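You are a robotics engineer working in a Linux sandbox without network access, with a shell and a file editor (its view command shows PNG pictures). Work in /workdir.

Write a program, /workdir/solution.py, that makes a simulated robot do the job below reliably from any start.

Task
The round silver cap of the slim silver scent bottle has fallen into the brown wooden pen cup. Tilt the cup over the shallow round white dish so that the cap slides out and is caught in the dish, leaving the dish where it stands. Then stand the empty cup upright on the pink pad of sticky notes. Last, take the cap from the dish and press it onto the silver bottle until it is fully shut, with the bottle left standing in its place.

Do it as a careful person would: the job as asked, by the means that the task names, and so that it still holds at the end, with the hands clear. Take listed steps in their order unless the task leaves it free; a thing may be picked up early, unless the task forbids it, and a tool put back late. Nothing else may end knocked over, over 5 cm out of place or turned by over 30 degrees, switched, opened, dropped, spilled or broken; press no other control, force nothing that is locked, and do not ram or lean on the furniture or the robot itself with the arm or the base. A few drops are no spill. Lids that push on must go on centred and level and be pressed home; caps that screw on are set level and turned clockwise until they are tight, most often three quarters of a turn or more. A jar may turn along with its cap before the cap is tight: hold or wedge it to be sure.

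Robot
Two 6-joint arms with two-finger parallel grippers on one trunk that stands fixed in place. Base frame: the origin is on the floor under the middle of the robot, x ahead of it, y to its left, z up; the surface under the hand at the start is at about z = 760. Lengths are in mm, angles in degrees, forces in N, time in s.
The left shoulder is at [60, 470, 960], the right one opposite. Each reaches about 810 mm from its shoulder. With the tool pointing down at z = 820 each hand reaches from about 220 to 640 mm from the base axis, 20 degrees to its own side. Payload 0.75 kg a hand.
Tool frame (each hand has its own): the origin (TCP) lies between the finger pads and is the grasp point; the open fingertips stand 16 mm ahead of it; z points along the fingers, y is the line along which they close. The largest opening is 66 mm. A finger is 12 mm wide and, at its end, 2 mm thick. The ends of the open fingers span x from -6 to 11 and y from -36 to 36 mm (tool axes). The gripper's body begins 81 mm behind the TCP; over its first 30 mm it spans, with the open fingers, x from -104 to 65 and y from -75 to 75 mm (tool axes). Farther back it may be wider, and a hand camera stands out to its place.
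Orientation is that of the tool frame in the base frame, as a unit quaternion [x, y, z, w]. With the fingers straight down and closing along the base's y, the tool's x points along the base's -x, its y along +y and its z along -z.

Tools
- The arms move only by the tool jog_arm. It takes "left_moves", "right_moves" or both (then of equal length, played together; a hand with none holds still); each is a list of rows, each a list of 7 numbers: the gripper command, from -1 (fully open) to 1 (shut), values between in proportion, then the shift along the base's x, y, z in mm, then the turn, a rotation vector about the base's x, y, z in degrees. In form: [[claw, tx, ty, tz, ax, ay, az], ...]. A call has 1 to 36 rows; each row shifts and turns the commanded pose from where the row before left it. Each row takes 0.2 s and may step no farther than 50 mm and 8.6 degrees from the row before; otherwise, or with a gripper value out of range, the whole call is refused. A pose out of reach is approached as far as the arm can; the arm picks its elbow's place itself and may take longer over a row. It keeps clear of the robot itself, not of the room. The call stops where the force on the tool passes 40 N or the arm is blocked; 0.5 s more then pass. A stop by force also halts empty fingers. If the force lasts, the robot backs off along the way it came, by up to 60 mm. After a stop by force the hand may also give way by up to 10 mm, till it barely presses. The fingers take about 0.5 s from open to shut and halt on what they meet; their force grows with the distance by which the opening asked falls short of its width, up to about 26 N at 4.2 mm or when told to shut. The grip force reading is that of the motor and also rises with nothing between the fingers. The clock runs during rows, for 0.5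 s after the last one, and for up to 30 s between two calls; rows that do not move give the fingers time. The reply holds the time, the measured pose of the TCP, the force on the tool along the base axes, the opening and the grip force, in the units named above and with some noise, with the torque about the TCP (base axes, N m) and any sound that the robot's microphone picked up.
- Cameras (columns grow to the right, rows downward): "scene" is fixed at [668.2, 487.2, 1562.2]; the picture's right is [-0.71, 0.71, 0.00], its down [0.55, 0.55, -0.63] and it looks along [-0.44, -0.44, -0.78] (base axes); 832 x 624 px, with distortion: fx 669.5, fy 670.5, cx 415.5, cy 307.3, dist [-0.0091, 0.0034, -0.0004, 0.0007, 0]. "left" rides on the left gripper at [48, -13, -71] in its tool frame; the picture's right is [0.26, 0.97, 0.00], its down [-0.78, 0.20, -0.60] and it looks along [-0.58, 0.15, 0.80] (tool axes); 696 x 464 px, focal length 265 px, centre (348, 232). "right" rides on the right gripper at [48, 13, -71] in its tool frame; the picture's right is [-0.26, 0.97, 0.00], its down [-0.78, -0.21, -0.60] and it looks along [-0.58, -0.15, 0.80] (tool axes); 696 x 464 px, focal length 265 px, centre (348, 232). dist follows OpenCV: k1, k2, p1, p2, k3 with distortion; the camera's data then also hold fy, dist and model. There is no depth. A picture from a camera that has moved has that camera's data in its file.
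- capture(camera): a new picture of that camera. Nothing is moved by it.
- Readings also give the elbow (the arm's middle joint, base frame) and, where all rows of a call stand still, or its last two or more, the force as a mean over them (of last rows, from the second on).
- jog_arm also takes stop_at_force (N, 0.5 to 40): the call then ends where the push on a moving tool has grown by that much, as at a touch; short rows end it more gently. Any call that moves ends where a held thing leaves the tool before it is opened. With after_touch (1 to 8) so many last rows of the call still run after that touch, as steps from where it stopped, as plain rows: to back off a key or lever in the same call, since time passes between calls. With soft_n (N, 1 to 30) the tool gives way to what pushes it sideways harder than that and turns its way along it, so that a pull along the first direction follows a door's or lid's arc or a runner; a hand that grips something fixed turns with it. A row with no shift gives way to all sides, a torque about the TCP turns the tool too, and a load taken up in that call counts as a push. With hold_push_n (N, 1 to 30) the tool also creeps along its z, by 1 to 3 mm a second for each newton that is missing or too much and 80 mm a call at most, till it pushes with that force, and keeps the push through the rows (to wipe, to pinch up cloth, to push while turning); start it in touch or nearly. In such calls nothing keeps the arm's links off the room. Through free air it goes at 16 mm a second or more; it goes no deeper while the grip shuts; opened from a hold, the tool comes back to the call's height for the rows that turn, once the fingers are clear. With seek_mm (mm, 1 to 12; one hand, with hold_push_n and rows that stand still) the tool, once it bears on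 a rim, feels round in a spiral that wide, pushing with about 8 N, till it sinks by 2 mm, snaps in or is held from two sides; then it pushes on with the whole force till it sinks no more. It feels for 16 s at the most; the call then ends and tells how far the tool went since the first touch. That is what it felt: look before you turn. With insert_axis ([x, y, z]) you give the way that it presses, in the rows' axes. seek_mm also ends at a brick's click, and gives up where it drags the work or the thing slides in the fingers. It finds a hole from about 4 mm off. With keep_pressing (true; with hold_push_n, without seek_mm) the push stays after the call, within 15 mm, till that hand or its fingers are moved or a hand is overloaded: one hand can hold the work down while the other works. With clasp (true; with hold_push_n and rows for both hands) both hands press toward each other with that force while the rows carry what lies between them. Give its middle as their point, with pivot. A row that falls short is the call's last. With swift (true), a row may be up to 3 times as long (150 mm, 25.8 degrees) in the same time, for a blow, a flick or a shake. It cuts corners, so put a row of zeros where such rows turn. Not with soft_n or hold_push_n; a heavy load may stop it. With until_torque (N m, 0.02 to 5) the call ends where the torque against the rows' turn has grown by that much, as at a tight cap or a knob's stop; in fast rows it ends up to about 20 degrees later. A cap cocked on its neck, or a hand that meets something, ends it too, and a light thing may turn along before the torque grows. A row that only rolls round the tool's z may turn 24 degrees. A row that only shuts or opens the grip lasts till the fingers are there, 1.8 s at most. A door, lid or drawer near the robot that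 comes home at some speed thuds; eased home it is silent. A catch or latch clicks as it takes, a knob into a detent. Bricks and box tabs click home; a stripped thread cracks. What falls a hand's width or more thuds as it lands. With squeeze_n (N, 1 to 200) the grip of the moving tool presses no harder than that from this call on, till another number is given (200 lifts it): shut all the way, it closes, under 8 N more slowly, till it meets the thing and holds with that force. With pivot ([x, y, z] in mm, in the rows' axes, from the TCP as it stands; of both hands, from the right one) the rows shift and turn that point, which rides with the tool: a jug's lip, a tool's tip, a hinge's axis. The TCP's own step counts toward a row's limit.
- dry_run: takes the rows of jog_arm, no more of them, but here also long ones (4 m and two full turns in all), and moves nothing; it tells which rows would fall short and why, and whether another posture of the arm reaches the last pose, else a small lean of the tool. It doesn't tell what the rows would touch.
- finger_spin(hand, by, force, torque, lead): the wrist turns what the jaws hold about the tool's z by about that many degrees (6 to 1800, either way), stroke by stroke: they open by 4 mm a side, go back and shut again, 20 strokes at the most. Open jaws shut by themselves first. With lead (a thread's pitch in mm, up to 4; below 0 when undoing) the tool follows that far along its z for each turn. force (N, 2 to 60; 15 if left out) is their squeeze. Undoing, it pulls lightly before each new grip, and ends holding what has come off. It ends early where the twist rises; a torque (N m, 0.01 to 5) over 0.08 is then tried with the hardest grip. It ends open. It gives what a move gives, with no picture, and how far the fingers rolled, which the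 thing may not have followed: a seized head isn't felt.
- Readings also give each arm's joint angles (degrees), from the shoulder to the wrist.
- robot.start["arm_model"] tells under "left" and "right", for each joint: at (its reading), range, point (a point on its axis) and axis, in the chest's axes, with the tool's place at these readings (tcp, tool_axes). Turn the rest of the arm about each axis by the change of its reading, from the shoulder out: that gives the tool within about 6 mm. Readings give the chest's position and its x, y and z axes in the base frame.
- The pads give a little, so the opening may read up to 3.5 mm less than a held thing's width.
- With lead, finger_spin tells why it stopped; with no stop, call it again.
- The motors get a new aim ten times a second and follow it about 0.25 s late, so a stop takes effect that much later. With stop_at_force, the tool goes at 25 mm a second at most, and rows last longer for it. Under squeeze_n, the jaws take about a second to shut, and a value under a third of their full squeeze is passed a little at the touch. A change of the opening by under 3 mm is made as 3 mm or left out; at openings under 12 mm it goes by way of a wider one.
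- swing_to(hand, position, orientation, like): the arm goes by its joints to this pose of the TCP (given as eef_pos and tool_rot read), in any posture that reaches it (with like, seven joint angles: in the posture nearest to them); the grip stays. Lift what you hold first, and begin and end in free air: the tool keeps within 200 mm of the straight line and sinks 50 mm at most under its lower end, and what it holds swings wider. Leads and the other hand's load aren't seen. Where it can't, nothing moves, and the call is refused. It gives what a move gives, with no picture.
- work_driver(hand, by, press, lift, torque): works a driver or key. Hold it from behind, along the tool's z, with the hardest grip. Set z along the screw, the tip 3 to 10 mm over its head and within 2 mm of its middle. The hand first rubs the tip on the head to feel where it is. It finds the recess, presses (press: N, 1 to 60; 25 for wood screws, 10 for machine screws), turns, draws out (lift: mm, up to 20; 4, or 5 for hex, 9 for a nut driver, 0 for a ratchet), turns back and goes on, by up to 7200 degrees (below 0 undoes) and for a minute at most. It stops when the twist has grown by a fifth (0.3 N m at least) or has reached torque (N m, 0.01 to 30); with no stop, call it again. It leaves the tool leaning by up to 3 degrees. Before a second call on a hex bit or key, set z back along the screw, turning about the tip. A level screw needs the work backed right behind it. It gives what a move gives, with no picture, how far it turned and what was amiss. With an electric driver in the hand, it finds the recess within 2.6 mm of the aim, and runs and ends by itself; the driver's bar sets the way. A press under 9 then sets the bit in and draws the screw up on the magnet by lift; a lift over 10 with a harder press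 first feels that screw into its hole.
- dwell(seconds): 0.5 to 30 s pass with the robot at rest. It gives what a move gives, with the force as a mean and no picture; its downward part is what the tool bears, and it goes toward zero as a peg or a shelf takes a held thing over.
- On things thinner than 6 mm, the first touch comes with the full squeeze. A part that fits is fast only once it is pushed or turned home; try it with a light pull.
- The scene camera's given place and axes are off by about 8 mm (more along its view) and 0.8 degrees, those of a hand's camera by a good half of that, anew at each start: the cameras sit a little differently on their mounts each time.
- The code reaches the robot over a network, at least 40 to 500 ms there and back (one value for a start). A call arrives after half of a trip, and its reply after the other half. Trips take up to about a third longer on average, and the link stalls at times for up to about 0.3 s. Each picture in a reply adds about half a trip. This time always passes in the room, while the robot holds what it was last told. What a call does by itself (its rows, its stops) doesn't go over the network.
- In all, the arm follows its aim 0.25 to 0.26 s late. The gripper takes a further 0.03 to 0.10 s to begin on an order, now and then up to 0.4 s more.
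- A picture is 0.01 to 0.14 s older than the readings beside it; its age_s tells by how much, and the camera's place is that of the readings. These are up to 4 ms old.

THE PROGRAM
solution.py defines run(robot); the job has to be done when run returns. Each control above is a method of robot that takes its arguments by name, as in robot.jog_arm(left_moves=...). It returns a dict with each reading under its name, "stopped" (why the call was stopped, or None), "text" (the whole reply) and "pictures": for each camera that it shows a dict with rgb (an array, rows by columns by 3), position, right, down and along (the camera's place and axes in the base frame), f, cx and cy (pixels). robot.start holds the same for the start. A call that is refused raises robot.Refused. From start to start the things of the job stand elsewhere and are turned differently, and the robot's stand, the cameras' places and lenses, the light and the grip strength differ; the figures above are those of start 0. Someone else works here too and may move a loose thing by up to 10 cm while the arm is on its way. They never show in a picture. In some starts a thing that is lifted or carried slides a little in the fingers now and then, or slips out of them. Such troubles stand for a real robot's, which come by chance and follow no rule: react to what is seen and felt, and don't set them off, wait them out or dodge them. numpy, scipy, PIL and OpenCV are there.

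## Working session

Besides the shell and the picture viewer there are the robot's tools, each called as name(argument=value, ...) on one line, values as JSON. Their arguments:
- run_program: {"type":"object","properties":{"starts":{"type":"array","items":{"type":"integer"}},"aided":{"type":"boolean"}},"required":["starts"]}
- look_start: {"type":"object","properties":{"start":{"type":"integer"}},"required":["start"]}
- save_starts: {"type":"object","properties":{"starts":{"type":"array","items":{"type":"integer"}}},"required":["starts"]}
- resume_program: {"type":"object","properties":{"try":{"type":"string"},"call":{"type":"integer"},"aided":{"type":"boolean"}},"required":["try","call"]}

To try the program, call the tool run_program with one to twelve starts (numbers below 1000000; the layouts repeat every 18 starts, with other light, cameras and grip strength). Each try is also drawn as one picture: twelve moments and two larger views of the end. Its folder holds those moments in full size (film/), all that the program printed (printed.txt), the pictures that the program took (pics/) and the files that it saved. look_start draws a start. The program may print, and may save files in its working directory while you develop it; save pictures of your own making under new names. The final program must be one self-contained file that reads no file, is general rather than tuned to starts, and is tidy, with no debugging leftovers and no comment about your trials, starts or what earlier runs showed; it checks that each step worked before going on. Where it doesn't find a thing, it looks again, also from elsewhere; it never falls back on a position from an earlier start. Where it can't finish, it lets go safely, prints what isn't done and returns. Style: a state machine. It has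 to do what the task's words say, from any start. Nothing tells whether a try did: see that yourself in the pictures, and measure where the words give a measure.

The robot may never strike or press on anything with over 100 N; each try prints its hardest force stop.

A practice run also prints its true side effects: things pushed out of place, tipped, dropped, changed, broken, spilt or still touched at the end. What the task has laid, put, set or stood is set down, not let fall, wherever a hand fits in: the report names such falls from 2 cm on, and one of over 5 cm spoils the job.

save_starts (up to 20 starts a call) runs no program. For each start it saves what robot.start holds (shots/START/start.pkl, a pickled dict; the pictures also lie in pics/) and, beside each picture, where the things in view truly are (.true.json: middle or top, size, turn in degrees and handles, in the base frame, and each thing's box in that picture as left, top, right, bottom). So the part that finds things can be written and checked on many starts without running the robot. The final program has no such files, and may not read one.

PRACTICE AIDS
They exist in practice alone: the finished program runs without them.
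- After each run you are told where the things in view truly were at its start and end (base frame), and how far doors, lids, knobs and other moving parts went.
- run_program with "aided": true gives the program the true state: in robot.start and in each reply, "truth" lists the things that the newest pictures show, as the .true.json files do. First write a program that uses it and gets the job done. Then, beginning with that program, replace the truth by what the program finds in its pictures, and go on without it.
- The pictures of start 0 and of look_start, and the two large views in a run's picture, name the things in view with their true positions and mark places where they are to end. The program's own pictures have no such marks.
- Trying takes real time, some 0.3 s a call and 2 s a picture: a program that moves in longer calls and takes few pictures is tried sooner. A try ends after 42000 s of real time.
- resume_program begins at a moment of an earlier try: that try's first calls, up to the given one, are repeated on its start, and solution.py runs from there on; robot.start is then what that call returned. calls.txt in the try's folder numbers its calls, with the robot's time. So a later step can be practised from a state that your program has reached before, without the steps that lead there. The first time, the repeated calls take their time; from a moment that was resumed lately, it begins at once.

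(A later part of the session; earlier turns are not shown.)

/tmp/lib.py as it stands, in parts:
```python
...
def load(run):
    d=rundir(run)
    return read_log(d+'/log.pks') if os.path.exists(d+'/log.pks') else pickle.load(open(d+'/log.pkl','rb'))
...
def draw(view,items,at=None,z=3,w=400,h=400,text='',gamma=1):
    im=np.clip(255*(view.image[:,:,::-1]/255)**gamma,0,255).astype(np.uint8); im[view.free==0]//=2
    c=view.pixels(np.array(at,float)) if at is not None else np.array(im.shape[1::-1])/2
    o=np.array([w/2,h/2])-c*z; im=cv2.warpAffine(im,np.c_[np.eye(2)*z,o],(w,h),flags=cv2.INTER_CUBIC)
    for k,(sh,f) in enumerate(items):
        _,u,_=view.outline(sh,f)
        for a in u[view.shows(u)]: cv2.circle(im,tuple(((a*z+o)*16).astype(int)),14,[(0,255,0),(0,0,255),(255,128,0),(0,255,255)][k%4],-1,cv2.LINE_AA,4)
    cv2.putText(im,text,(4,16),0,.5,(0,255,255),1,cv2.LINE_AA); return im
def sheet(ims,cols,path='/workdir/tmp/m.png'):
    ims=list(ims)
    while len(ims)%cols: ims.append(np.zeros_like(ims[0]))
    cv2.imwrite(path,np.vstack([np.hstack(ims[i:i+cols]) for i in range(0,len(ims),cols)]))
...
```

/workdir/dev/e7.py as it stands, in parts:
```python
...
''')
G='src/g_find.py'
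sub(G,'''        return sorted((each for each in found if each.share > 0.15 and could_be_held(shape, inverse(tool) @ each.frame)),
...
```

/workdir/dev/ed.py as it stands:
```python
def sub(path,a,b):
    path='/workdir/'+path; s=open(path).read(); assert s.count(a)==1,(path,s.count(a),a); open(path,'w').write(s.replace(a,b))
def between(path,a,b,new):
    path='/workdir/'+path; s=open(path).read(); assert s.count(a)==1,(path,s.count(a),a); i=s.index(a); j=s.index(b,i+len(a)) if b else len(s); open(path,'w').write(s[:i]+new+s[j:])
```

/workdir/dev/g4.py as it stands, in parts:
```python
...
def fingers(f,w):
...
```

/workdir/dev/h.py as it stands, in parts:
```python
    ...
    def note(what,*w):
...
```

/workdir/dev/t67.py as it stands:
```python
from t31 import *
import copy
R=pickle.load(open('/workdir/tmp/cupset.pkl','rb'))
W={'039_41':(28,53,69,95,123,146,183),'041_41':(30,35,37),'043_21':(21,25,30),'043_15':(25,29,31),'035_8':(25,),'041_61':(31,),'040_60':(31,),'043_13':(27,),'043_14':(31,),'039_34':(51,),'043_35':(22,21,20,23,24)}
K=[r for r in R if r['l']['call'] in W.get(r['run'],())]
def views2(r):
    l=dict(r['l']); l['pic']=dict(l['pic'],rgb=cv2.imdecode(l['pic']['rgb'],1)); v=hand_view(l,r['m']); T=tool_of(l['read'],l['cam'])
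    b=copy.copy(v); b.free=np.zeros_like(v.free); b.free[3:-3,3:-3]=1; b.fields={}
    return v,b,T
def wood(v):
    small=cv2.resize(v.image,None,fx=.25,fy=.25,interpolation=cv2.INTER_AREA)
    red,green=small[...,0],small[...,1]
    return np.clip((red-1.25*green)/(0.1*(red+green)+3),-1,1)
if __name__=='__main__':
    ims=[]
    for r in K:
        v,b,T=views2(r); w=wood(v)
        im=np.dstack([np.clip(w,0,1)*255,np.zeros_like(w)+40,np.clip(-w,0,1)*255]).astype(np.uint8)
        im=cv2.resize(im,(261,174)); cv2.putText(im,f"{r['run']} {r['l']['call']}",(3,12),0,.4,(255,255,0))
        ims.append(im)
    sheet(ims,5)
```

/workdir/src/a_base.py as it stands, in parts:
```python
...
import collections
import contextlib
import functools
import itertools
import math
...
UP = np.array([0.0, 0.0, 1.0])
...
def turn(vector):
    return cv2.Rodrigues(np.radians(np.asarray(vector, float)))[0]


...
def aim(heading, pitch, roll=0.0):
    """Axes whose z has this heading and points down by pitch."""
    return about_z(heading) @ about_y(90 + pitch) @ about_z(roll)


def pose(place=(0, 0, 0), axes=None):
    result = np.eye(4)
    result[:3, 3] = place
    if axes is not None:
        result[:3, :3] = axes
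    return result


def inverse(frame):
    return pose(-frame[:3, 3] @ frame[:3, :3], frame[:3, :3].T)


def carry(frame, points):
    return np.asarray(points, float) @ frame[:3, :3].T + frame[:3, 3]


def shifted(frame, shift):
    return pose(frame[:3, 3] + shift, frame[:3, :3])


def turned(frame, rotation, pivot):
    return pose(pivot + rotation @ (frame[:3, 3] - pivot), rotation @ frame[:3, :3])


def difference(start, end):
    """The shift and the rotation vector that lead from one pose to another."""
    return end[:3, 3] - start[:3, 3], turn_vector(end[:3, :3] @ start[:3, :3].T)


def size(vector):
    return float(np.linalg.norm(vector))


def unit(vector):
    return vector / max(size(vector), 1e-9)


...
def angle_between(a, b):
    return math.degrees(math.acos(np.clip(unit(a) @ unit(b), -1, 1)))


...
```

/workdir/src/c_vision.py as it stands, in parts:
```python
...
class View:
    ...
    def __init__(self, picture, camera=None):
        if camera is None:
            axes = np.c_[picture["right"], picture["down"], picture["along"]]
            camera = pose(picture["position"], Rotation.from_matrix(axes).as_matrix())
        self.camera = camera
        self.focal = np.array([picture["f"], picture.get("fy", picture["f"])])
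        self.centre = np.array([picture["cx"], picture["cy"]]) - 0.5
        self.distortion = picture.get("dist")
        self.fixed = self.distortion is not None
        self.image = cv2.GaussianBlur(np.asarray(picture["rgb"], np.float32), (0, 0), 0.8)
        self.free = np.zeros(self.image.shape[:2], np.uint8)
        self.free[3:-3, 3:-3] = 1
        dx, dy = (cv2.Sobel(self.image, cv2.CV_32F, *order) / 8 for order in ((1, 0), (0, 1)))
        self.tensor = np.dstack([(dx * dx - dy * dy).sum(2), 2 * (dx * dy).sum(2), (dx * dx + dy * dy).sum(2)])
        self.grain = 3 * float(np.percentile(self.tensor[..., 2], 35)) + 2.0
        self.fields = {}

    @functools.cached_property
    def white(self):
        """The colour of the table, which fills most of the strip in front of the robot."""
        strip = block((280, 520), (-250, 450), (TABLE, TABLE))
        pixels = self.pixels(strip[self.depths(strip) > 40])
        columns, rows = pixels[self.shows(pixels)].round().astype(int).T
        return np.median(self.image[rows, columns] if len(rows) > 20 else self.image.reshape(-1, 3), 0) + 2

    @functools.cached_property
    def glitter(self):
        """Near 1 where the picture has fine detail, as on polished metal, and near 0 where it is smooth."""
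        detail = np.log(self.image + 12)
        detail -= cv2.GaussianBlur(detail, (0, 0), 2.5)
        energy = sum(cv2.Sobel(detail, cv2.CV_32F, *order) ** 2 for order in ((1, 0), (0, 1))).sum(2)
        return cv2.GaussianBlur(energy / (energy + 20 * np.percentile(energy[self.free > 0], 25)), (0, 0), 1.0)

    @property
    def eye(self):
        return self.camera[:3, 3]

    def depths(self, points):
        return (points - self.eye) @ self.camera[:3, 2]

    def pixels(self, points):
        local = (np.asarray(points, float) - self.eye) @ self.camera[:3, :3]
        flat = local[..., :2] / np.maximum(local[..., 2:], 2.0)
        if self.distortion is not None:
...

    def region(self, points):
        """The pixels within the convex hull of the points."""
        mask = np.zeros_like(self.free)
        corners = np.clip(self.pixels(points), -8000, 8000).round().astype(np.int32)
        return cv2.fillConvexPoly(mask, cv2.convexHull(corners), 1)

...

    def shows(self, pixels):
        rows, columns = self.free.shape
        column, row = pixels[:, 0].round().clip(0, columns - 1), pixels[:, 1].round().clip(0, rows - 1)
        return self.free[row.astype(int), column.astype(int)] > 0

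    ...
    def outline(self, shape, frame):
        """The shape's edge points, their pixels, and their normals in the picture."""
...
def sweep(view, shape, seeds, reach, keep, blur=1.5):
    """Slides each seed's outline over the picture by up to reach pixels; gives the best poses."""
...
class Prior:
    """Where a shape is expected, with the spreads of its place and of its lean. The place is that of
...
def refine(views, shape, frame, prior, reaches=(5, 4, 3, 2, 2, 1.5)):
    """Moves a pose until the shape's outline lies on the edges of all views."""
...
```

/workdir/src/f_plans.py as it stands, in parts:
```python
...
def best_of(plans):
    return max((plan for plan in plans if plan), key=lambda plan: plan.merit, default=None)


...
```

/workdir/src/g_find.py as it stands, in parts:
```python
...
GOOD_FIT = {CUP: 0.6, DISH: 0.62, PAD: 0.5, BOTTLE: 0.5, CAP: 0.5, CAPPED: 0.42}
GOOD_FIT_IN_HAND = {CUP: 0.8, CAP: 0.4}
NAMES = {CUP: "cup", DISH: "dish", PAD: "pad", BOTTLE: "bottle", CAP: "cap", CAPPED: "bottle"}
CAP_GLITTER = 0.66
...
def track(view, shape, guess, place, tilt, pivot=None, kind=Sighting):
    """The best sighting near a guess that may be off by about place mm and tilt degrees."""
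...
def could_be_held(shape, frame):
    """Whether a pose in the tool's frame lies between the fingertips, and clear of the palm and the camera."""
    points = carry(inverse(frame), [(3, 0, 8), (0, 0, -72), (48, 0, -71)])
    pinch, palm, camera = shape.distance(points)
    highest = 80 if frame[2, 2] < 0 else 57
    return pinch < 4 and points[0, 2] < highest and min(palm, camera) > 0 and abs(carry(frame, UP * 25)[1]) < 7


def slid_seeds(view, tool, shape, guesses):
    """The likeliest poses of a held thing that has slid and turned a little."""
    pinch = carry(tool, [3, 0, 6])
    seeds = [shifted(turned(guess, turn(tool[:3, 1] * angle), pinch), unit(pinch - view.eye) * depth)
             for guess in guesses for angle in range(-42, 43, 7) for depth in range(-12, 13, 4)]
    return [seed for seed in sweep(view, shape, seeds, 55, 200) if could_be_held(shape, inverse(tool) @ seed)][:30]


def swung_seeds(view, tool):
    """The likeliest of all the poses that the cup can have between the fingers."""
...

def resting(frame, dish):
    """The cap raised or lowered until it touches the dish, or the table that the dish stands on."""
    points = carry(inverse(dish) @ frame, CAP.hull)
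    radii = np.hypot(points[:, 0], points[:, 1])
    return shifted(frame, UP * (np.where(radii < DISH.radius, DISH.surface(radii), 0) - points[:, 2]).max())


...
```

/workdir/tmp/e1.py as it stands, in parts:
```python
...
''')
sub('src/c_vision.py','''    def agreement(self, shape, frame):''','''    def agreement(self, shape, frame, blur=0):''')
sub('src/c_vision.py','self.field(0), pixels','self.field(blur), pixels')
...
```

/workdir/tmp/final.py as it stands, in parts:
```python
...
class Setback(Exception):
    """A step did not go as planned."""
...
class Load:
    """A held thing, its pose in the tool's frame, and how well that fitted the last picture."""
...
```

View /workdir/tmp/m.png

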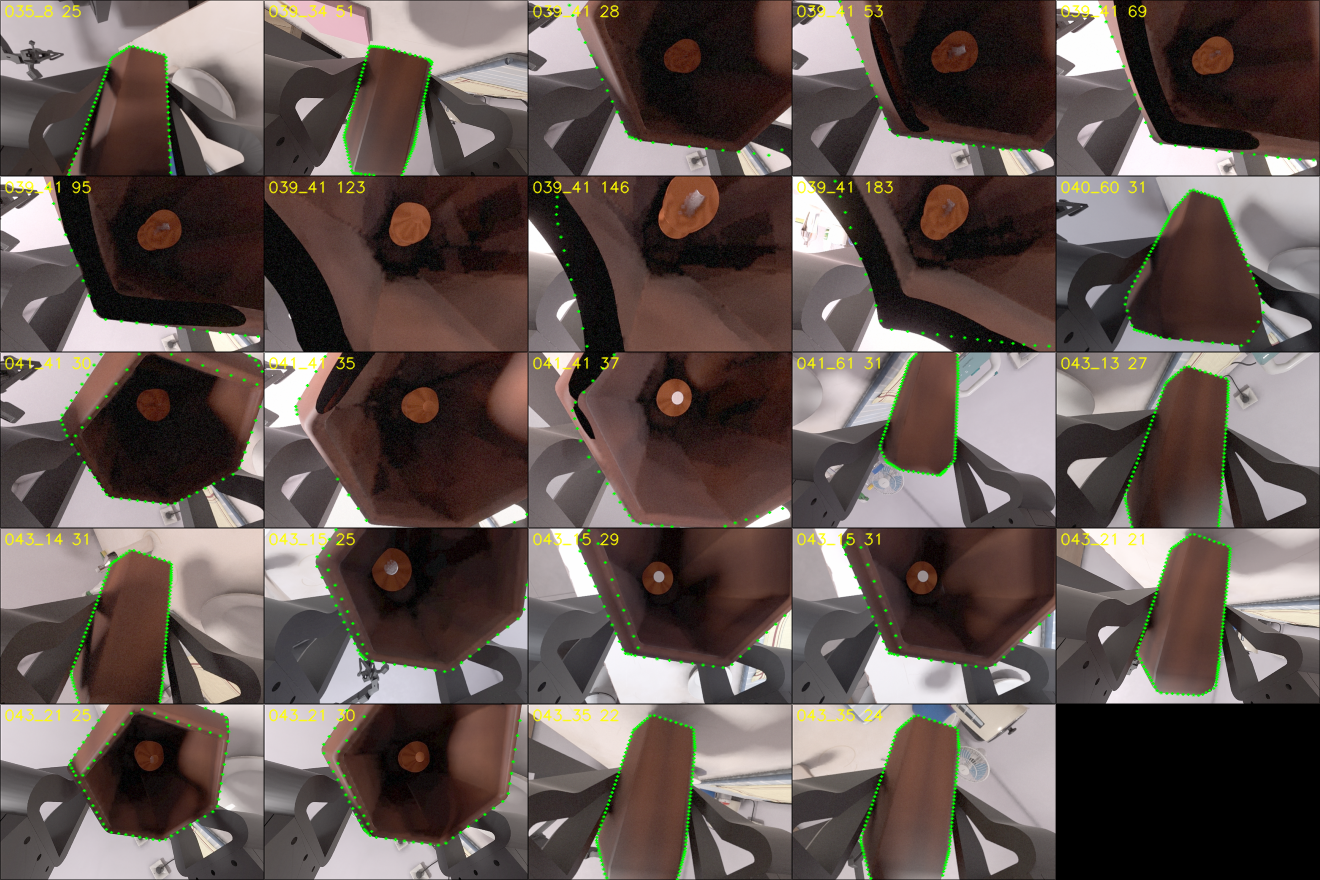

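```bash
cd /workdir/dev; cat ed.py; cat lib.py | head -18; cat parked.py; cat t62.py; cat t64.py
```

```text
def sub(path,a,b):
    path='/workdir/'+path; s=open(path).read(); assert s.count(a)==1,(path,s.count(a),a); open(path,'w').write(s.replace(a,b))
def between(path,a,b,new):
    path='/workdir/'+path; s=open(path).read(); assert s.count(a)==1,(path,s.count(a),a); i=s.index(a); j=s.index(b,i+len(a)) if b else len(s); open(path,'w').write(s[:i]+new+s[j:])
import sys,glob,pickle,json,types,time,os
import numpy as np, cv2
np.set_printoptions(suppress=True,linewidth=200,precision=2)
def source(): return ''.join(open(f).read() for f in sorted(glob.glob('/workdir/src/[a-z]_*.py')))
S=types.ModuleType('S'); exec(compile(source(),'src','exec'),S.__dict__); S.note=lambda *a:None
globals().update({k:v for k,v in S.__dict__.items() if not k.startswith('__')})
def rundir(run):
    r,_,s=str(run).partition('_'); return glob.glob(f'/workdir/runs/{int(r):03d}_'+(f'start{s}' if s else '*'))[0]
from spy import Spy,read_log
def load(run):
    d=rundir(run)
    return read_log(d+'/log.pks') if os.path.exists(d+'/log.pks') else pickle.load(open(d+'/log.pkl','rb'))
def shot(s):
    d=pickle.load(open(f'/workdir/shots/{s}/start.pkl','rb'))
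    return d,{t['name']:t for c in('left','right','scene') for t in json.load(open(f'/workdir/shots/{s}/pics/000_{c}.true.json'))['things']}
S_NAMES=S.NAMES if hasattr(S,'NAMES') else None
NAMES=dict(cup='wooden pen cup',dish='trinket dish',pad='sticky notes',bottle='silver scent bottle',cap='silver bottle cap')
def tpose(t): return pose([*t['centre'][:2],t['foot_top_z'][0]],about_z(t['yaw']))
from lib import *
class R: start=dict(shot(0)[0])
for n in('left','right'):
    f=Chain(n).forward(PARKED); R.start[n+'_eef_pos']=f[:3,3].tolist(); R.start[n+'_tool_rot']=Rotation.from_matrix(f[:3,:3]).as_quat().tolist(); R.start[n+'_joint angles']=np.insert(PARKED,2,0).tolist()
from lib import *
from multiprocessing import Pool
from parked import R
TS=[shot(s)[1] for s in range(18)]
def case(k):
    rng=np.random.default_rng(k); s=k%18; T=TS[s]; job=S.Job(R); lay=job.layout; e=np.r_[rng.normal(0,12,2),0]
    lay.places={sh:shifted(tpose(T[NAMES[S.NAMES[sh]]]),e) for sh in (DISH,PAD,BOTTLE)}
    moved=''
    if k//18%4==3:
        sh=[DISH,PAD,BOTTLE][rng.integers(3)]
        while True:
            f=shifted(lay[sh],about_z(rng.uniform(0,360))[:,0]*rng.uniform(50,100))
            if all(size(f[:2,3]-g[:2,3])>o.radius+sh.radius+15 for o,g in lay.places.items() if o is not sh) and 330<f[0,3]<620: break
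        lay.places[sh]=f; moved=S.NAMES[sh]
    lay.places[CUP]=pad_top(lay[PAD]); dish=pose(lay[DISH][:3,3])
    kind=['lie','lie','head','lie','foot','head'][k//18%6]; out=about_z(rng.uniform(0,360))[:,0]
    if kind=='lie':
        hd=rng.uniform(0,360); ax=aim(hd,0); along=abs(out@ax[:,2]); r=rng.uniform(0,18+14*along)
    else: r=rng.uniform(0,23); ax=aim(heading_of(-out),(90 if kind=='head' else -90)+r*.8)
    cap=at_rest(pose(dish[:3,3]+out*r-ax@CAP.middle,ax),dish); job.cap=cap
    got=[]; job.set_off=lambda plan,*a: got.append(plan); 
    for a in job.rig.arms: a.grip=lambda *x:None
    t=time.time()
    try: job.reach_cap()
    except AttributeError: pass
    p=got[0]
    if not p: return s,kind,moved,round(r),round(heading_of(cap[:3,2])),'NONE',round(time.time()-t)
    direct=cap_fitting(p.arm,lay.room(),Load(CAP,inverse(p.end)@cap),lay[BOTTLE])
    return s,kind,moved,round(r),round(heading_of(cap[:3,2])),('direct' if direct else 'turn')+('' if p.spare>-.6 else '-tight'),round(time.time()-t)
if __name__=='__main__':
    with Pool(2) as p: O=p.map(case,range(int(sys.argv[1]),int(sys.argv[2])),1)
    import collections
    print(sorted(collections.Counter((o[1],o[5]) for o in O).items()),max(o[6] for o in O))
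    for o in O:
        if o[5]=='NONE': print(*o,end=' | ')
"""planner-level simulation of the cup phase with scene and arm errors"""
from lib import *
from multiprocessing import Pool
from parked import R
TS=[shot(s)[1] for s in range(18)]
def case(k):
    rng=np.random.default_rng(k); s=k%18; T=TS[s]; job=S.Job(R); lay=job.layout; e=np.r_[rng.normal(0,14,2),0]
    P={sh:tpose(T[NAMES[S.NAMES[sh]]]) for sh in (CUP,DISH,PAD,BOTTLE)}; P[CUP]=P[CUP]@pose(axes=about_z(rng.uniform(0,60))); moved=''
    if k//18%2:
        sh=[CUP,DISH,PAD,BOTTLE][rng.integers(4)]
        while True:
            f=shifted(P[sh],about_z(rng.uniform(0,360))[:,0]*rng.uniform(50,100))
            if all(size(f[:2,3]-g[:2,3])>o.radius+sh.radius+15 for o,g in P.items() if o is not sh) and 330<f[0,3]<630: break
        P[sh]=f; moved=f'{S.NAMES[sh]}{f[:2,3].round()}'
    lay.places={sh:shifted(f,e) for sh,f in P.items()}; ea={a:np.r_[rng.normal(0,9,2),0] for a in job.rig.arms}; log=[]; t=time.time()
    def set_off(plan,why=''):
        if not plan: raise Setback(why)
        job.plan,job.arm=plan,plan.arm
    job.set_off=set_off; job.bring_cup=lambda plan:set_off(plan) or True
    def set_down(sup,place,target,op):
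        f=target(place)@job.arm.load.frame; job.arm.load=None; f=f@pose(axes=about_z(rng.normal(0,6))); P[CUP]=standing(shifted(f,-ea[job.arm])); return f,place
    job.set_down=set_down
    for a in job.rig.arms: a.move=lambda *x,**y:None
    try:
      for _ in range(7):
        job.set_off(job.cup_plan(lay[CUP]),'nograsp'); arm=job.arm; log.append(arm.name[0]); held=inverse(job.plan.end)@lay[CUP]
        cup=shifted(P[CUP],ea[arm]); lay.measured(CUP,cup); fr=cup_approach(cup@inverse(held))
        if arm.trace(fr[1:]+[shifted(fr[-1],UP*20)],job.plan.path[0],-4) is None: log.append('reach!'); job.failures[arm]+=1; continue
        job.cup_home=cup[:3,3]; job.failures.clear(); del lay.places[CUP]
        arm.load=Load(CUP,turned(shifted(held,rng.normal(0,[2,0,2])),about_y(rng.normal(0,3)),np.array([3,0,6.])))
        if not job.cap_is_out and job.reach_dish()==job.pour: job.cap_is_out=True; log.append('pour')
        if job.cap_is_out and job.reach_pad()==job.stand_cup: log.append('stand'); break
        job.put_cup_down(); log.append(f'down{P[CUP][:2,3].round()}')
    except Setback as x: log.append('!!'+str(x))
    return s,moved,e[:2].round(),log,round(time.time()-t)
if __name__=='__main__':
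    with Pool(2) as p: O=p.map(case,range(int(sys.argv[1]),int(sys.argv[2])),1)
    print(len(O),max(o[4] for o in O))
    for o in O:
        if len(o[3])!=3: print(*o)
```

```bash
cd /workdir/dev; cp -r ../src ../old/src8; cat > e30.py <<'EOF'
from ed import *
sub('src/a_base.py','import contextlib\n','import contextlib\nimport copy\n')
sub('src/c_vision.py','''        self.free = np.zeros(self.image.shape[:2], np.uint8)
        self.free[3:-3, 3:-3] = 1
''','''        self.inside = np.pad(np.ones(np.subtract(self.image.shape[:2], 6), np.uint8), 3)
        self.free = self.inside.copy()
''')
sub('src/c_vision.py','''    @property
    def eye(self):
''','''    @functools.cached_property
    def wood(self):
        """Every fourth pixel's share of all that is brown; below 0 where it is plainly not brown, nor hidden."""
        red, green = self.image[::4, ::4, 0], self.image[::4, ::4, 1]
        brown = np.clip((red - 1.35 * green) / (0.1 * (red + green) + 3), -1.0 * self.free[::4, ::4], 1)
        return brown / (np.maximum(brown, 0).sum() + 1)

    @property
    def eye(self):
''')
sub('src/c_vision.py','''    def region(self, points):
        """The pixels within the convex hull of the points."""
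        mask = np.zeros_like(self.free)
        corners = np.clip(self.pixels(points), -8000, 8000).round().astype(np.int32)
''','''    def region(self, points, stride=1):
        """The pixels within the convex hull of the points."""
        mask = np.zeros(self.free[::stride, ::stride].shape, np.uint8)
        corners = (np.clip(self.pixels(points), -8000, 8000) / stride).round().astype(np.int32)
''')
sub('src/c_vision.py','''    def shows(self, pixels):
''','''    def with_nothing_hidden(self):
        view = copy.copy(self)
        view.free, view.fields = self.inside, {}
        return view

    def shows(self, pixels):
''')
sub('src/g_find.py','GOOD_FIT_IN_HAND = {CUP: 0.8, CAP: 0.4}\n','')
between('src/g_find.py','def slid_seeds(','def resting(','''def cup_cover(view, frame):
    """The brown that the cup's silhouette takes in, less what is not brown; near 1 at best."""
    return float((view.wood * view.region(carry(frame, CUP.hull), 4)).sum())


class HeldSighting(Sighting):
    """A sighting between the fingers. The cup's colour counts as well as its edges;
    for the cap, the length of the edges that are in sight counts."""

    def __init__(self, view, shape, frame):
        super().__init__(view, shape, frame)
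        if shape is CUP:
            cover = cup_cover(view, frame)
            self.merit, self.sure = self.fit * self.share ** 0.1 + 3 * cover, min(self.fit, cover) > 0.5
        else:
            in_sight = self.share * len(view.outline(shape, frame)[0])
            self.merit, self.sure = self.fit * math.sqrt(in_sight / 200), self.fit > 0.4


def best_hold(view, shape, tool, seeds):
    """The best sighting between the fingers that the seeds lead to, or None."""
    for _ in range(2):
        found = [HeldSighting(view, shape, refine([view], shape, seed, Prior(seed, 4, 4))) for seed in seeds]
        found = [each for each in found if each.share > 0.15 and could_be_held(shape, inverse(tool) @ each.frame)]
        found.sort(key=lambda each: 0.02 * abs(carry(inverse(tool) @ each.frame, UP * 25)[1]) - each.merit)
        seeds = [each.frame for each in found[:4]]
    return found[0] if found else None


def slid_cap_seeds(view, tool, guesses):
    """The likeliest poses of a held cap that has slid and turned a little."""
    pinch = carry(tool, [3, 0, 6])
    seeds = [shifted(turned(guess, turn(tool[:3, 1] * angle), pinch), unit(pinch - view.eye) * depth)
             for guess in guesses for angle in range(-42, 43, 7) for depth in range(-12, 13, 4)]
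    return [seed for seed in sweep(view, CAP, seeds, 55, 200) if could_be_held(CAP, inverse(tool) @ seed)][:30]


def swung_cup_seeds(view, tool):
    """The likeliest of all the poses that the cup can have between the fingers."""
    holds = [inverse(pose(np.array([offset, 0, height]) - aim(0, pitch) @ [3, 0, 6], aim(0, pitch)))
             for pitch in range(-60, 150, 5) for height in range(8, 80, 6) for offset in range(-20, 21, 5)]
    seeds = sorted((tool @ hold for hold in holds if could_be_held(CUP, hold)), key=lambda seed: -cup_cover(view, seed))
    return [refine([view], CUP, seed, Prior(seed, 4, 4), (24, 16, 12, 8)) for seed in seeds[:30]]


def follow_load(arm, view):
    """Measures anew how the held thing sits in the fingers, between which it may have slid and turned."""
    shape, tool, guess = arm.load.shape, arm.tool, arm.held
    if arm.opening < shape.radius:
        raise Setback(f"the {NAMES[shape]} has slipped out of the fingers")
    seen, other = HeldSighting(view, shape, track(view, shape, guess, 2, 3).frame), None
    if shape is CUP:
        view = view.with_nothing_hidden()
        other = best_hold(view, CUP, tool, swung_cup_seeds(view, tool))
    elif seen.fit < arm.load.fit - 0.06:
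        guesses = [guess, turned(guess, turn(tool[:3, 1] * 180), carry(guess, CAP.middle))]
        other = best_hold(view, CAP, tool, slid_cap_seeds(view, tool, guesses[:1 + (seen.fit < GOOD_FIT[CAP])]))
    if other and other.merit > HeldSighting(view, shape, seen.frame).merit + 0.03:
        seen = other
    note("load", seen, difference(arm.load.frame, inverse(tool) @ seen.frame), arm.opening)
    if seen.sure and could_be_held(shape, inverse(tool) @ seen.frame):
        arm.load = Load(shape, inverse(tool) @ seen.frame, seen.fit)
    elif shape is CUP:
        raise Setback("the cup is not made out in the fingers")


''')
EOF
python3 e30.py; cat > t69.py <<'EOF'
"""replay of all in-hand cup views through follow_load"""
from t67 import *
from multiprocessing import Pool
import itertools
def job(run):
    out=[]; load=None; last=None
    for r in [r for r in R if r['run']==run]:
        v,b,T=views2(r); l=r['l']
        if load is None or l['tag']=='take_cup':
            _,fit,p,h,t=r['e']; load=Load(CUP,inverse(pose(np.array([0,0,40])-aim(0,35)@[3,0,4],aim(0,35))))
        arm=types.SimpleNamespace(load=load,tool=T,held=T@load.frame,opening=l['read'][l['cam']+'_gripper_width']); got=[]
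        S.note=lambda *a:got.append(a[1])
        try: follow_load(arm,v); ok=True
        except Setback: ok=False
        s=got[0]; f=inverse(s.frame)@T; load=arm.load
        out.append((run,l['call'],l['tag'],ok,round(s.fit,2),round(r['e'][1],2),round(cup_cover(v,s.frame),2),round(angle_between(s.frame[:3,2],UP)-r['true']['tilt']),round(r['e'][4]-r['true']['tilt']),round(size(s.frame[:3,3]-r['e'][2]),1),round(math.degrees(math.atan2(-f[2,2],-f[2,0]))),round(carry(f,[3,0,6])[2])))
    return out
with Pool(2) as p: O=sum(p.map(job,sorted({r['run'] for r in R})),[])
print(len(O),'ok',sum(o[3] for o in O),'median |dt| new/old',np.median([abs(o[7]) for o in O]),np.median([abs(o[8]) for o in O]),'cover pct',np.percentile([o[6] for o in O],[0,2,10,50]))
for o in O:
    if not o[3] or abs(o[7])>6 or o[9]>3 or o[6]<.7: print(*o)
EOF
time python3 t69.py
```

```text
264 ok 247 median |dt| new/old 2.0 2.0 cover pct [0.42 0.54 0.69 0.88]
035_10 48 stand_cup True 1.21 1.21 0.55 -3 -3 0.1 34 31
035_10 50 stand_cup True 1.3 1.3 0.57 -4 -4 0.0 33 31
035_10 52 stand_cup True 1.15 1.15 0.57 0 0 0.0 33 31
035_10 54 stand_cup True 1.16 1.16 0.58 2 2 0.0 34 31
035_2 59 stand_cup True 1.16 1.16 0.69 0 0 0.0 32 34
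035_2 62 stand_cup True 1.09 1.09 0.66 0 0 0.0 32 34
035_2 65 stand_cup True 1.02 1.02 0.67 -1 -1 0.1 33 34
035_6 52 stand_cup True 1.3 1.3 0.67 1 1 0.1 30 29
035_6 55 stand_cup True 1.2 1.2 0.65 1 1 0.1 30 28
035_6 57 stand_cup True 1.09 1.09 0.62 1 1 0.0 30 28
035_8 25 reach_dish True 0.95 0.51 0.9 -2 4 40.9 50 19
035_8 27 reach_dish True 0.88 0.41 0.86 -3 23 53.8 50 19
035_8 32 reach_dish True 0.95 0.37 0.85 3 0 34.4 55 19
035_8 37 reach_dish True 0.98 0.39 0.88 3 -1 42.8 55 19
035_8 42 reach_dish True 1.36 0.37 0.86 3 -1 35.0 55 19
035_8 47 reach_dish True 0.98 0.39 0.88 3 -1 34.6 56 18
035_8 52 reach_dish True 0.96 0.35 0.86 3 -1 40.6 56 19
035_8 57 reach_dish True 0.96 0.41 0.88 3 -1 35.8 56 19
035_8 62 reach_dish True 0.96 0.3 0.86 3 5 44.0 56 18
039_23 89 stand_cup True 0.8 1.29 0.68 2 2 3.1 36 28
039_23 92 stand_cup True 1.22 1.22 0.68 2 2 0.1 36 26
039_34 54 stand_cup True 1.02 1.15 0.62 1 1 0.2 21 17
039_34 57 stand_cup False 1.16 1.16 0.5 1 1 0.1 20 17
039_41 28 reach_dish True 0.88 0.29 0.92 0 -48 47.7 118 38
039_41 43 pour True 0.92 0.29 0.96 -1 -43 48.0 113 43
039_41 53 reach_dish True 1.2 0.34 0.95 -1 -52 49.2 123 37
039_41 69 pour True 1.32 0.35 0.96 -1 -48 47.0 126 32
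039_41 79 reach_dish True 1.34 0.33 0.94 -1 -54 53.9 126 32
039_41 95 pour True 1.07 0.38 0.94 -1 -45 71.0 127 30
039_41 103 stand_cup True 1.19 0.19 0.86 13 -69 56.0 142 38
039_41 106 stand_cup True 0.61 0.25 0.97 8 -73 47.9 128 27
039_41 123 stand_cup False 0.0 0.35 0.82 11 -64 28.3 128 27
039_41 133 stand_cup False 0.43 0.33 0.98 -5 -90 39.3 119 31
039_41 143 stand_cup True 1.21 0.24 0.89 1 -62 34.4 137 25
039_41 146 stand_cup False 0.25 0.25 0.97 23 -54 53.4 140 38
039_41 164 stand_cup True 0.56 0.2 0.93 6 -66 37.0 133 27
039_41 167 stand_cup True 0.52 0.25 0.96 8 -54 45.6 130 32
039_41 183 stand_cup False 0.31 0.28 0.96 8 -47 67.5 130 32
039_41 193 stand_cup True 0.59 0.19 0.92 4 -66 32.2 130 26
039_41 196 stand_cup False 0.35 0.31 0.97 24 -69 82.8 140 38
039_41 212 stand_cup False 0.16 0.21 0.42 16 -81 32.7 131 25
039_41 222 stand_cup False 0.05 0.27 0.52 14 -49 31.7 129 27
039_41 232 stand_cup False 0.19 0.26 0.95 -2 -50 28.9 115 33
039_41 242 stand_cup False 0.28 0.26 0.96 7 -71 55.1 125 31
039_41 252 stand_cup True 0.56 0.25 0.93 -3 -75 41.7 119 32
039_41 261 reach_pad True 0.57 0.23 0.93 -6 -52 62.1 119 32
039_41 265 reach_pad False 0.31 0.17 0.96 -1 -84 42.2 120 31
039_41 275 reach_pad False 0.33 0.23 0.72 4 -82 35.6 120 33
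039_50 53 stand_cup True 1.19 1.19 0.57 3 3 0.0 20 17
039_50 56 stand_cup False 1.22 1.22 0.48 3 3 0.1 20 17
041_23 58 stand_cup True 1.12 1.28 0.69 0 2 0.9 35 30
041_41 30 reach_dish True 0.72 0.65 0.89 -2 -18 30.0 97 53
041_41 35 reach_dish True 1.13 0.91 0.98 2 -4 6.5 107 37
041_41 37 put_cup_down True 0.58 1.09 0.96 -9 -9 6.8 95 43
041_41 39 put_cup_down True 1.18 1.08 0.98 9 -9 22.4 119 34
041_41 43 put_cup_down True 1.22 0.98 0.99 -2 -9 4.0 107 39
041_41 45 put_cup_down True 1.16 1.0 0.98 -2 -9 4.4 107 39
041_41 91 put_cup_down False 0.43 1.27 0.87 -6 -4 6.8 50 12
041_41 93 put_cup_down False 0.42 1.23 0.87 9 -4 6.5 49 12
041_41 95 put_cup_down False 0.45 1.23 0.88 10 -4 7.3 50 11
041_41 98 put_cup_down True 0.61 1.19 0.82 61 -5 37.4 100 41
041_41 101 put_cup_down False 0.34 1.0 0.84 57 -4 27.4 97 32
041_50 62 stand_cup True 1.16 1.16 0.68 0 0 0.1 46 25
041_61 31 reach_dish True 1.16 0.73 0.95 -1 33 85.4 41 74
041_61 36 reach_dish True 1.3 0.97 0.95 -2 28 86.1 44 71
041_63 50 reach_pad True 1.01 0.73 0.93 4 78 84.6 39 73
041_63 59 reach_pad True 1.19 0.75 0.93 4 76 84.5 39 73
041_63 68 reach_pad True 1.22 0.75 0.94 4 4 27.5 39 73
041_63 77 reach_pad True 1.21 0.73 0.93 4 3 31.2 40 73
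041_63 86 reach_pad True 1.17 0.75 0.93 4 76 84.6 40 73
041_63 95 reach_pad True 1.22 0.79 0.94 4 4 32.0 39 73
041_63 104 reach_pad True 1.16 0.75 0.94 4 4 30.3 40 73
041_63 113 reach_pad True 1.17 0.76 0.94 4 4 37.2 40 73
041_63 122 reach_pad True 1.21 0.74 0.94 4 76 84.6 40 73
041_63 131 reach_pad True 1.22 0.73 0.94 4 3 28.0 40 73
041_63 140 reach_pad True 1.19 0.74 0.93 4 76 84.6 40 73
041_63 149 reach_pad True 1.24 0.75 0.93 4 4 31.4 40 73
041_63 158 reach_pad True 1.29 0.9 0.96 4 76 84.2 38 72
043_14 54 reach_pad True 1.28 1.28 0.68 -2 -2 0.0 36 25
043_14 59 stand_cup True 1.29 1.29 0.57 2 2 0.0 36 25
043_14 62 stand_cup True 1.18 1.18 0.54 0 0 0.1 36 24
043_15 29 put_cup_down True 0.96 1.29 0.98 0 2 10.4 115 42
043_15 31 put_cup_down True 0.9 1.29 0.98 1 -2 9.1 115 41
043_15 33 put_cup_down True 0.88 1.28 0.98 1 -1 8.9 115 41
043_15 36 put_cup_down True 0.96 1.17 0.97 1 1 10.5 118 41
043_15 39 put_cup_down True 0.99 1.3 0.97 2 -1 11.0 119 41
043_21 25 reach_dish True 0.83 0.77 0.97 0 3 5.3 97 51
043_21 30 reach_dish True 0.93 0.93 0.98 1 8 83.0 105 43
043_29 47 reach_pad True 0.92 1.23 0.66 1 1 0.1 35 23
043_29 49 reach_pad True 1.2 1.2 0.62 -1 -1 0.1 35 22
043_29 51 stand_cup True 1.2 1.19 0.62 -1 -1 0.1 36 22
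043_29 54 stand_cup True 1.19 1.19 0.54 0 0 0.0 36 23
043_29 56 stand_cup True 1.05 1.05 0.53 -1 -1 0.1 35 23
real	1m43.866s
user	3m12.803s
sys	0m0.728s
```

```bash
cd /workdir/dev; python3 - <<'EOF'
from ed import *
sub('src/c_vision.py','''        red, green = self.image[::4, ::4, 0], self.image[::4, ::4, 1]
        brown = np.clip((red - 1.35 * green) / (0.1 * (red + green) + 3), -1.0 * self.free[::4, ::4], 1)
''','''        red, rest = self.image[::4, ::4, 0], self.image[::4, ::4, 1:].max(2)
        brown = np.clip((red - 1.35 * rest) / (0.1 * (red + rest) + 3), -1.0 * self.free[::4, ::4], 1)
''')
EOF
cat > t70.py <<'EOF'
from t67 import *
ims=[]
for r in R:
    if (r['run'],r['l']['call']) in eval(sys.argv[1]):
        v,b,T=views2(r); w=v.wood; w=w/w.max()
        im=np.dstack([np.clip(w,0,1)*255,np.zeros_like(w)+40,np.clip(-w,0,1)*255]).astype(np.uint8)
        b=v.with_nothing_hidden(); s=best_hold(b,CUP,T,swung_cup_seeds(b,T)); print(r['run'],r['l']['call'],r['e'],r['true'],s and (s.fit,cup_cover(v,s.frame)))
        ims+=[draw(b,[(CUP,s.frame)] if s else [],None,.48,334,222,f"{r['run']} {r['l']['call']}",gamma=.55),cv2.resize(im,(334,222))]
sheet(ims,4)
EOF
python3 t70.py "[('041_41',91),('041_41',98),('039_50',56),('041_41',37),('039_23',89),('043_29',56)]"; grep -n "^8[0-9] \|^9[0-9] \|^7[0-9] " ../runs/041_start41/dbg.txt | cut -c1-170
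```

```text
039_23 89 ('load', 1.29, array([446.9, 127.3, 798.7]), 174.0, 3.0) {'name': 'wooden pen cup', 'centre': [456.0, 142.0, 846.0], 'size': [77.0, 67.0, 105.0], 'yaw': -38.0, 'tilt': 1, 'foot_top_z': [792.0, 899.0]} (1.0541522963625083, 0.8964027107199799)
039_50 56 ('load', 1.22, array([391.7, 331.1, 777. ]), -14.0, 3.0) {'name': 'wooden pen cup', 'centre': [379.0, 323.0, 833.0], 'size': [77.0, 67.0, 105.0], 'yaw': -13.0, 'tilt': 0, 'foot_top_z': [780.0, 885.0]} (1.0098272257792584, 0.6586018539742955)
041_41 37 ('load', 1.09, array([303.8, 123.7, 811.2]), -12.0, 4.0) {'name': 'wooden pen cup', 'centre': [307.0, 132.0, 863.0], 'size': [77.0, 67.0, 105.0], 'yaw': -128.0, 'tilt': 13, 'foot_top_z': [802.0, 925.0]} (0.5750927272277685, 0.960797830232106)
041_41 91 ('load', 1.27, array([423.1,   7.6, 788.4]), 82.0, 9.0) {'name': 'wooden pen cup', 'centre': [409.0, 22.0, 829.0], 'size': [77.0, 67.0, 105.0], 'yaw': -143.0, 'tilt': 13, 'foot_top_z': [768.0, 890.0]} (0.42720639490071244, 0.8696942069947047)
041_41 98 ('load', 1.19, array([349.3,  47.4, 780.9]), -101.0, 0.0) {'name': 'wooden pen cup', 'centre': [329.0, 54.0, 825.0], 'size': [77.0, 67.0, 105.0], 'yaw': -142.0, 'tilt': 5, 'foot_top_z': [769.0, 881.0]} (0.5644926806999743, 0.8208610876182837)
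043_29 56 ('load', 1.05, array([544.4,  11.3, 780.5]), 166.0, 0.0) {'name': 'wooden pen cup', 'centre': [546.0, 11.0, 833.0], 'size': [77.0, 67.0, 105.0], 'yaw': 148.0, 'tilt': 1, 'foot_top_z': [780.0, 886.0]} (0.8030221974621502, 0.7474370875675367)
52:71 load <1.32/0.50 [350.  -12.6 874.4] h-57 t48> [-3.9 -0.6 -1.3] [-0.3 -3.   0.7] 55.40 | cup [354.0, -29.0, 905.0] t44
53:72 moved [] | cup [354.0, -30.0, 905.0] t44 dish [406.0, -117.0, 772.0] t0 pad [458.0, 144.0, 765.0] t0 bottle [514.0, -184.0, 819.0] t0 cap [352.0, -17.0, 880.0] t44
55:76 tilt 90 | cup [363.0, -31.0, 847.0] t87 cap [350.0, -12.0, 834.0] t93 dish [406.0, -117.0, 772.0] t0
56:81 tilt 130 | cup [400.0, -53.0, 878.0] t129 cap [409.0, -120.0, 780.0] t90 dish [406.0, -117.0, 772.0] t0
57:85 tilt 153 | cup [395.0, -72.0, 916.0] t152 cap [409.0, -120.0, 780.0] t90 dish [406.0, -117.0, 772.0] t0
58:87 load <1.26/0.46 [345.6 -25.  891.7] h-49 t49> [-5.2  0.3 -3.9] [ 0.1  1.9 -0.2] 54.10 | cup [355.0, -40.0, 920.0] t45
60:89 moved [] | cup [301.0, -473.0, 1099.0] t34 dish [406.0, -117.0, 772.0] t0 pad [458.0, 144.0, 765.0] t0 bottle [514.0, -184.0, 819.0] t0 cap [409.0, -120.0, 780.0] t
61:89 glitter 0.97 | cap [409.0, -120.0, 780.0] t90 dish [406.0, -117.0, 772.0] t0
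64:89 plan right [  52.   44.   89.   76.   28. -103.] spare 1 pitch 43 heading=91 lean=0 | 
65:91 load <1.27/0.47 [423.1   7.6 788.4] h82 t9> [-6.7  0.3 -3.5] [-92.4   5.3 -75.5] 52.20 | cup [409.0, 22.0, 829.0] t13
67:91 plan right [  50.   46.   93.   99.   33. -126.] spare -1 pitch 35 heading=91 lean=0 | 
68:93 load <1.23/0.48 [430.2  11.2 795.2] h66 t1> [ 0.   0.3 -0. ] [-0.5  0.8  0.5] 52.20 | cup [412.0, 19.0, 837.0] t5
69:94 moved [] | cup [412.0, 19.0, 837.0] t5 dish [406.0, -117.0, 772.0] t0 pad [458.0, 144.0, 765.0] t0 bottle [514.0, -184.0, 819.0] t0 cap [409.0, -120.0, 780.0] t90
70:95 load <1.23/0.48 [430.2  11.2 795.1] h64 t1> [0.1 0.  0.1] [-0.   0.2  0.1] 52.20 | cup [412.0, 19.0, 837.0] t5
71:98 load <1.19/0.48 [349.3  47.4 780.9] h-101 t0> [ 0.3 -0.4 -0.1] [-0.1 -0.4 -0.4] 52.20 | cup [329.0, 54.0, 825.0] t5
```

View /workdir/tmp/m.png

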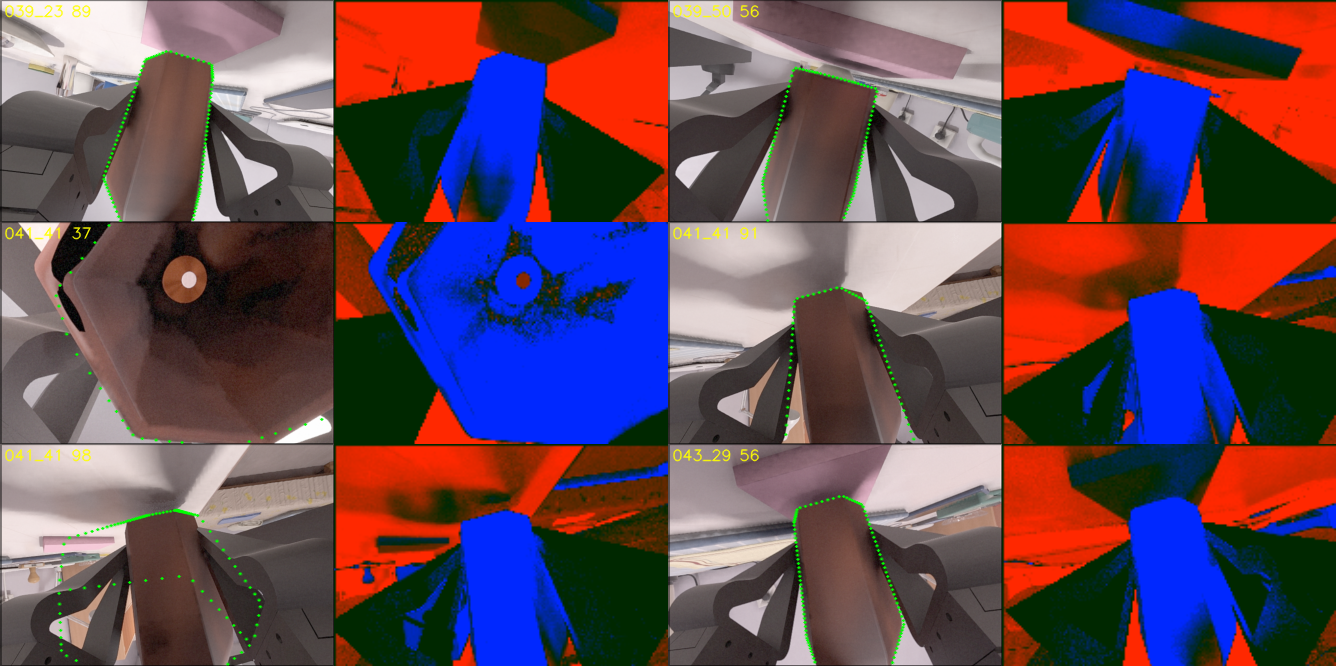

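```bash
cd /workdir/dev; python3 - <<'EOF'
from ed import *
sub('src/c_vision.py','-1.0 * self.free[::4, ::4], 1)','-1, 1)')
sub('src/c_vision.py','plainly not brown, nor hidden.','plainly not brown.')
sub('src/g_find.py','''            self.merit, self.sure = self.fit * self.share ** 0.1 + 3 * cover, min(self.fit, cover) > 0.5
''','''            self.merit, self.sure = self.fit * self.share ** 0.1 + 2 * cover, self.fit > 0.5 and self.fit + cover > 1.35
''')
between('src/g_find.py','def slid_cap_seeds(','def swung_cup_seeds','''def slid_seeds(view, tool, shape, guesses):
    """The likeliest poses of a held thing that has slid and turned a little."""
    pinch = carry(tool, [3, 0, 6])
    seeds = [shifted(turned(guess, turn(tool[:3, 1] * angle), pinch), unit(pinch - view.eye) * depth)
             for guess in guesses for angle in range(-42, 43, 7) for depth in range(-12, 13, 4)]
    return [seed for seed in sweep(view, shape, seeds, 55, 200) if could_be_held(shape, inverse(tool) @ seed)][:30]


''')
between('src/g_find.py','    seen, other = HeldSighting(','    note("load"','''    seen, others = HeldSighting(view, shape, track(view, shape, guess, 2, 3).frame), []
    if seen.fit < arm.load.fit - 0.06:
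        guesses = [guess]
        if shape is CAP and seen.fit < GOOD_FIT[CAP]:
            guesses.append(turned(guess, turn(tool[:3, 1] * 180), carry(guess, CAP.middle)))
        others.append(best_hold(view, shape, tool, slid_seeds(view, tool, shape, guesses)))
    if shape is CUP:
        whole = view.with_nothing_hidden()
        others.append(best_hold(whole, CUP, tool, swung_cup_seeds(whole, tool)))
    other = best_of(others)
    if other and other.merit > seen.merit + 0.03:
        seen = other
''')
EOF
sed -i 's/o\[6\]<.7/o[6]<.55/' t69.py; time python3 t69.py | grep -v "^041_63\|^035_8"
```

```text
264 ok 254 median |dt| new/old 2.0 2.0 cover pct [0.6  0.69 0.8  0.9 ]
039_41 28 reach_dish True 0.75 0.29 0.93 -2 -48 47.2 113 43
039_41 43 pour True 0.92 0.29 0.96 -1 -43 48.0 113 43
039_41 53 reach_dish True 1.2 0.34 0.93 -1 -52 49.2 123 37
039_41 69 pour True 1.32 0.35 0.94 -1 -48 47.0 126 32
039_41 79 reach_dish True 1.34 0.33 0.9 -1 -54 53.9 126 32
039_41 95 pour True 1.33 0.38 0.89 -1 -45 72.3 126 32
039_41 103 stand_cup True 1.13 0.19 0.76 13 -69 47.4 143 14
039_41 106 stand_cup True 0.74 0.25 0.94 25 -73 71.3 144 32
039_41 123 stand_cup False 0.3 0.35 0.95 8 -64 34.5 125 32
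039_41 133 stand_cup True 0.7 0.33 0.86 35 -90 69.5 160 31
039_41 143 stand_cup True 1.21 0.24 0.85 1 -62 34.4 137 25
039_41 146 stand_cup False 0.25 0.25 0.95 23 -54 53.4 140 38
039_41 164 stand_cup True 0.56 0.2 0.93 6 -66 37.0 133 27
039_41 167 stand_cup True 0.52 0.25 0.93 8 -54 45.6 130 32
039_41 183 stand_cup False 0.31 0.28 0.93 8 -47 67.5 130 32
039_41 193 stand_cup True 0.59 0.19 0.89 4 -66 32.2 130 26
039_41 196 stand_cup False 0.29 0.31 0.93 8 -69 65.9 125 38
039_41 212 stand_cup False 0.22 0.21 0.96 5 -81 38.4 120 32
039_41 222 stand_cup False 0.06 0.27 0.96 5 -49 36.6 120 32
039_41 232 stand_cup False 0.26 0.26 0.95 6 -50 35.0 123 30
039_41 242 stand_cup False 0.28 0.26 0.93 7 -71 55.1 125 31
039_41 252 stand_cup True 0.56 0.25 0.89 -3 -75 41.7 119 32
039_41 261 reach_pad True 0.57 0.23 0.9 -6 -52 62.1 119 32
039_41 265 reach_pad False 0.31 0.17 0.94 -1 -84 42.2 120 31
039_41 275 reach_pad False 0.12 0.23 0.97 5 -82 39.8 120 31
041_41 30 reach_dish True 0.72 0.65 0.89 -2 -18 30.0 97 53
041_41 35 reach_dish True 1.13 0.91 0.95 2 -4 6.5 107 37
041_41 37 put_cup_down True 0.83 1.09 0.95 -9 -9 1.4 100 43
041_41 39 put_cup_down True 1.18 1.08 0.95 9 -9 22.4 119 34
041_41 43 put_cup_down True 1.22 0.98 0.98 -2 -9 4.0 107 39
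041_41 45 put_cup_down True 1.16 1.0 0.98 -2 -9 4.4 107 39
041_61 31 reach_dish True 1.16 0.73 0.95 -1 33 85.4 41 74
041_61 36 reach_dish True 1.3 0.97 0.96 -2 28 86.1 44 71
043_15 29 put_cup_down True 0.96 1.29 0.97 0 2 10.4 115 42
043_15 31 put_cup_down True 0.9 1.29 0.98 1 -2 9.1 115 41
043_15 33 put_cup_down True 0.92 1.28 0.98 2 -1 9.4 114 41
043_15 36 put_cup_down True 0.75 1.17 0.97 0 1 7.7 116 40
043_15 39 put_cup_down True 0.92 1.3 0.98 1 -1 8.6 117 40
043_21 25 reach_dish True 0.83 0.77 0.97 0 3 5.3 97 51
043_21 30 reach_dish True 0.93 0.93 0.98 1 8 83.0 105 43
real	2m10.208s
user	4m8.147s
sys	0m0.509s
```

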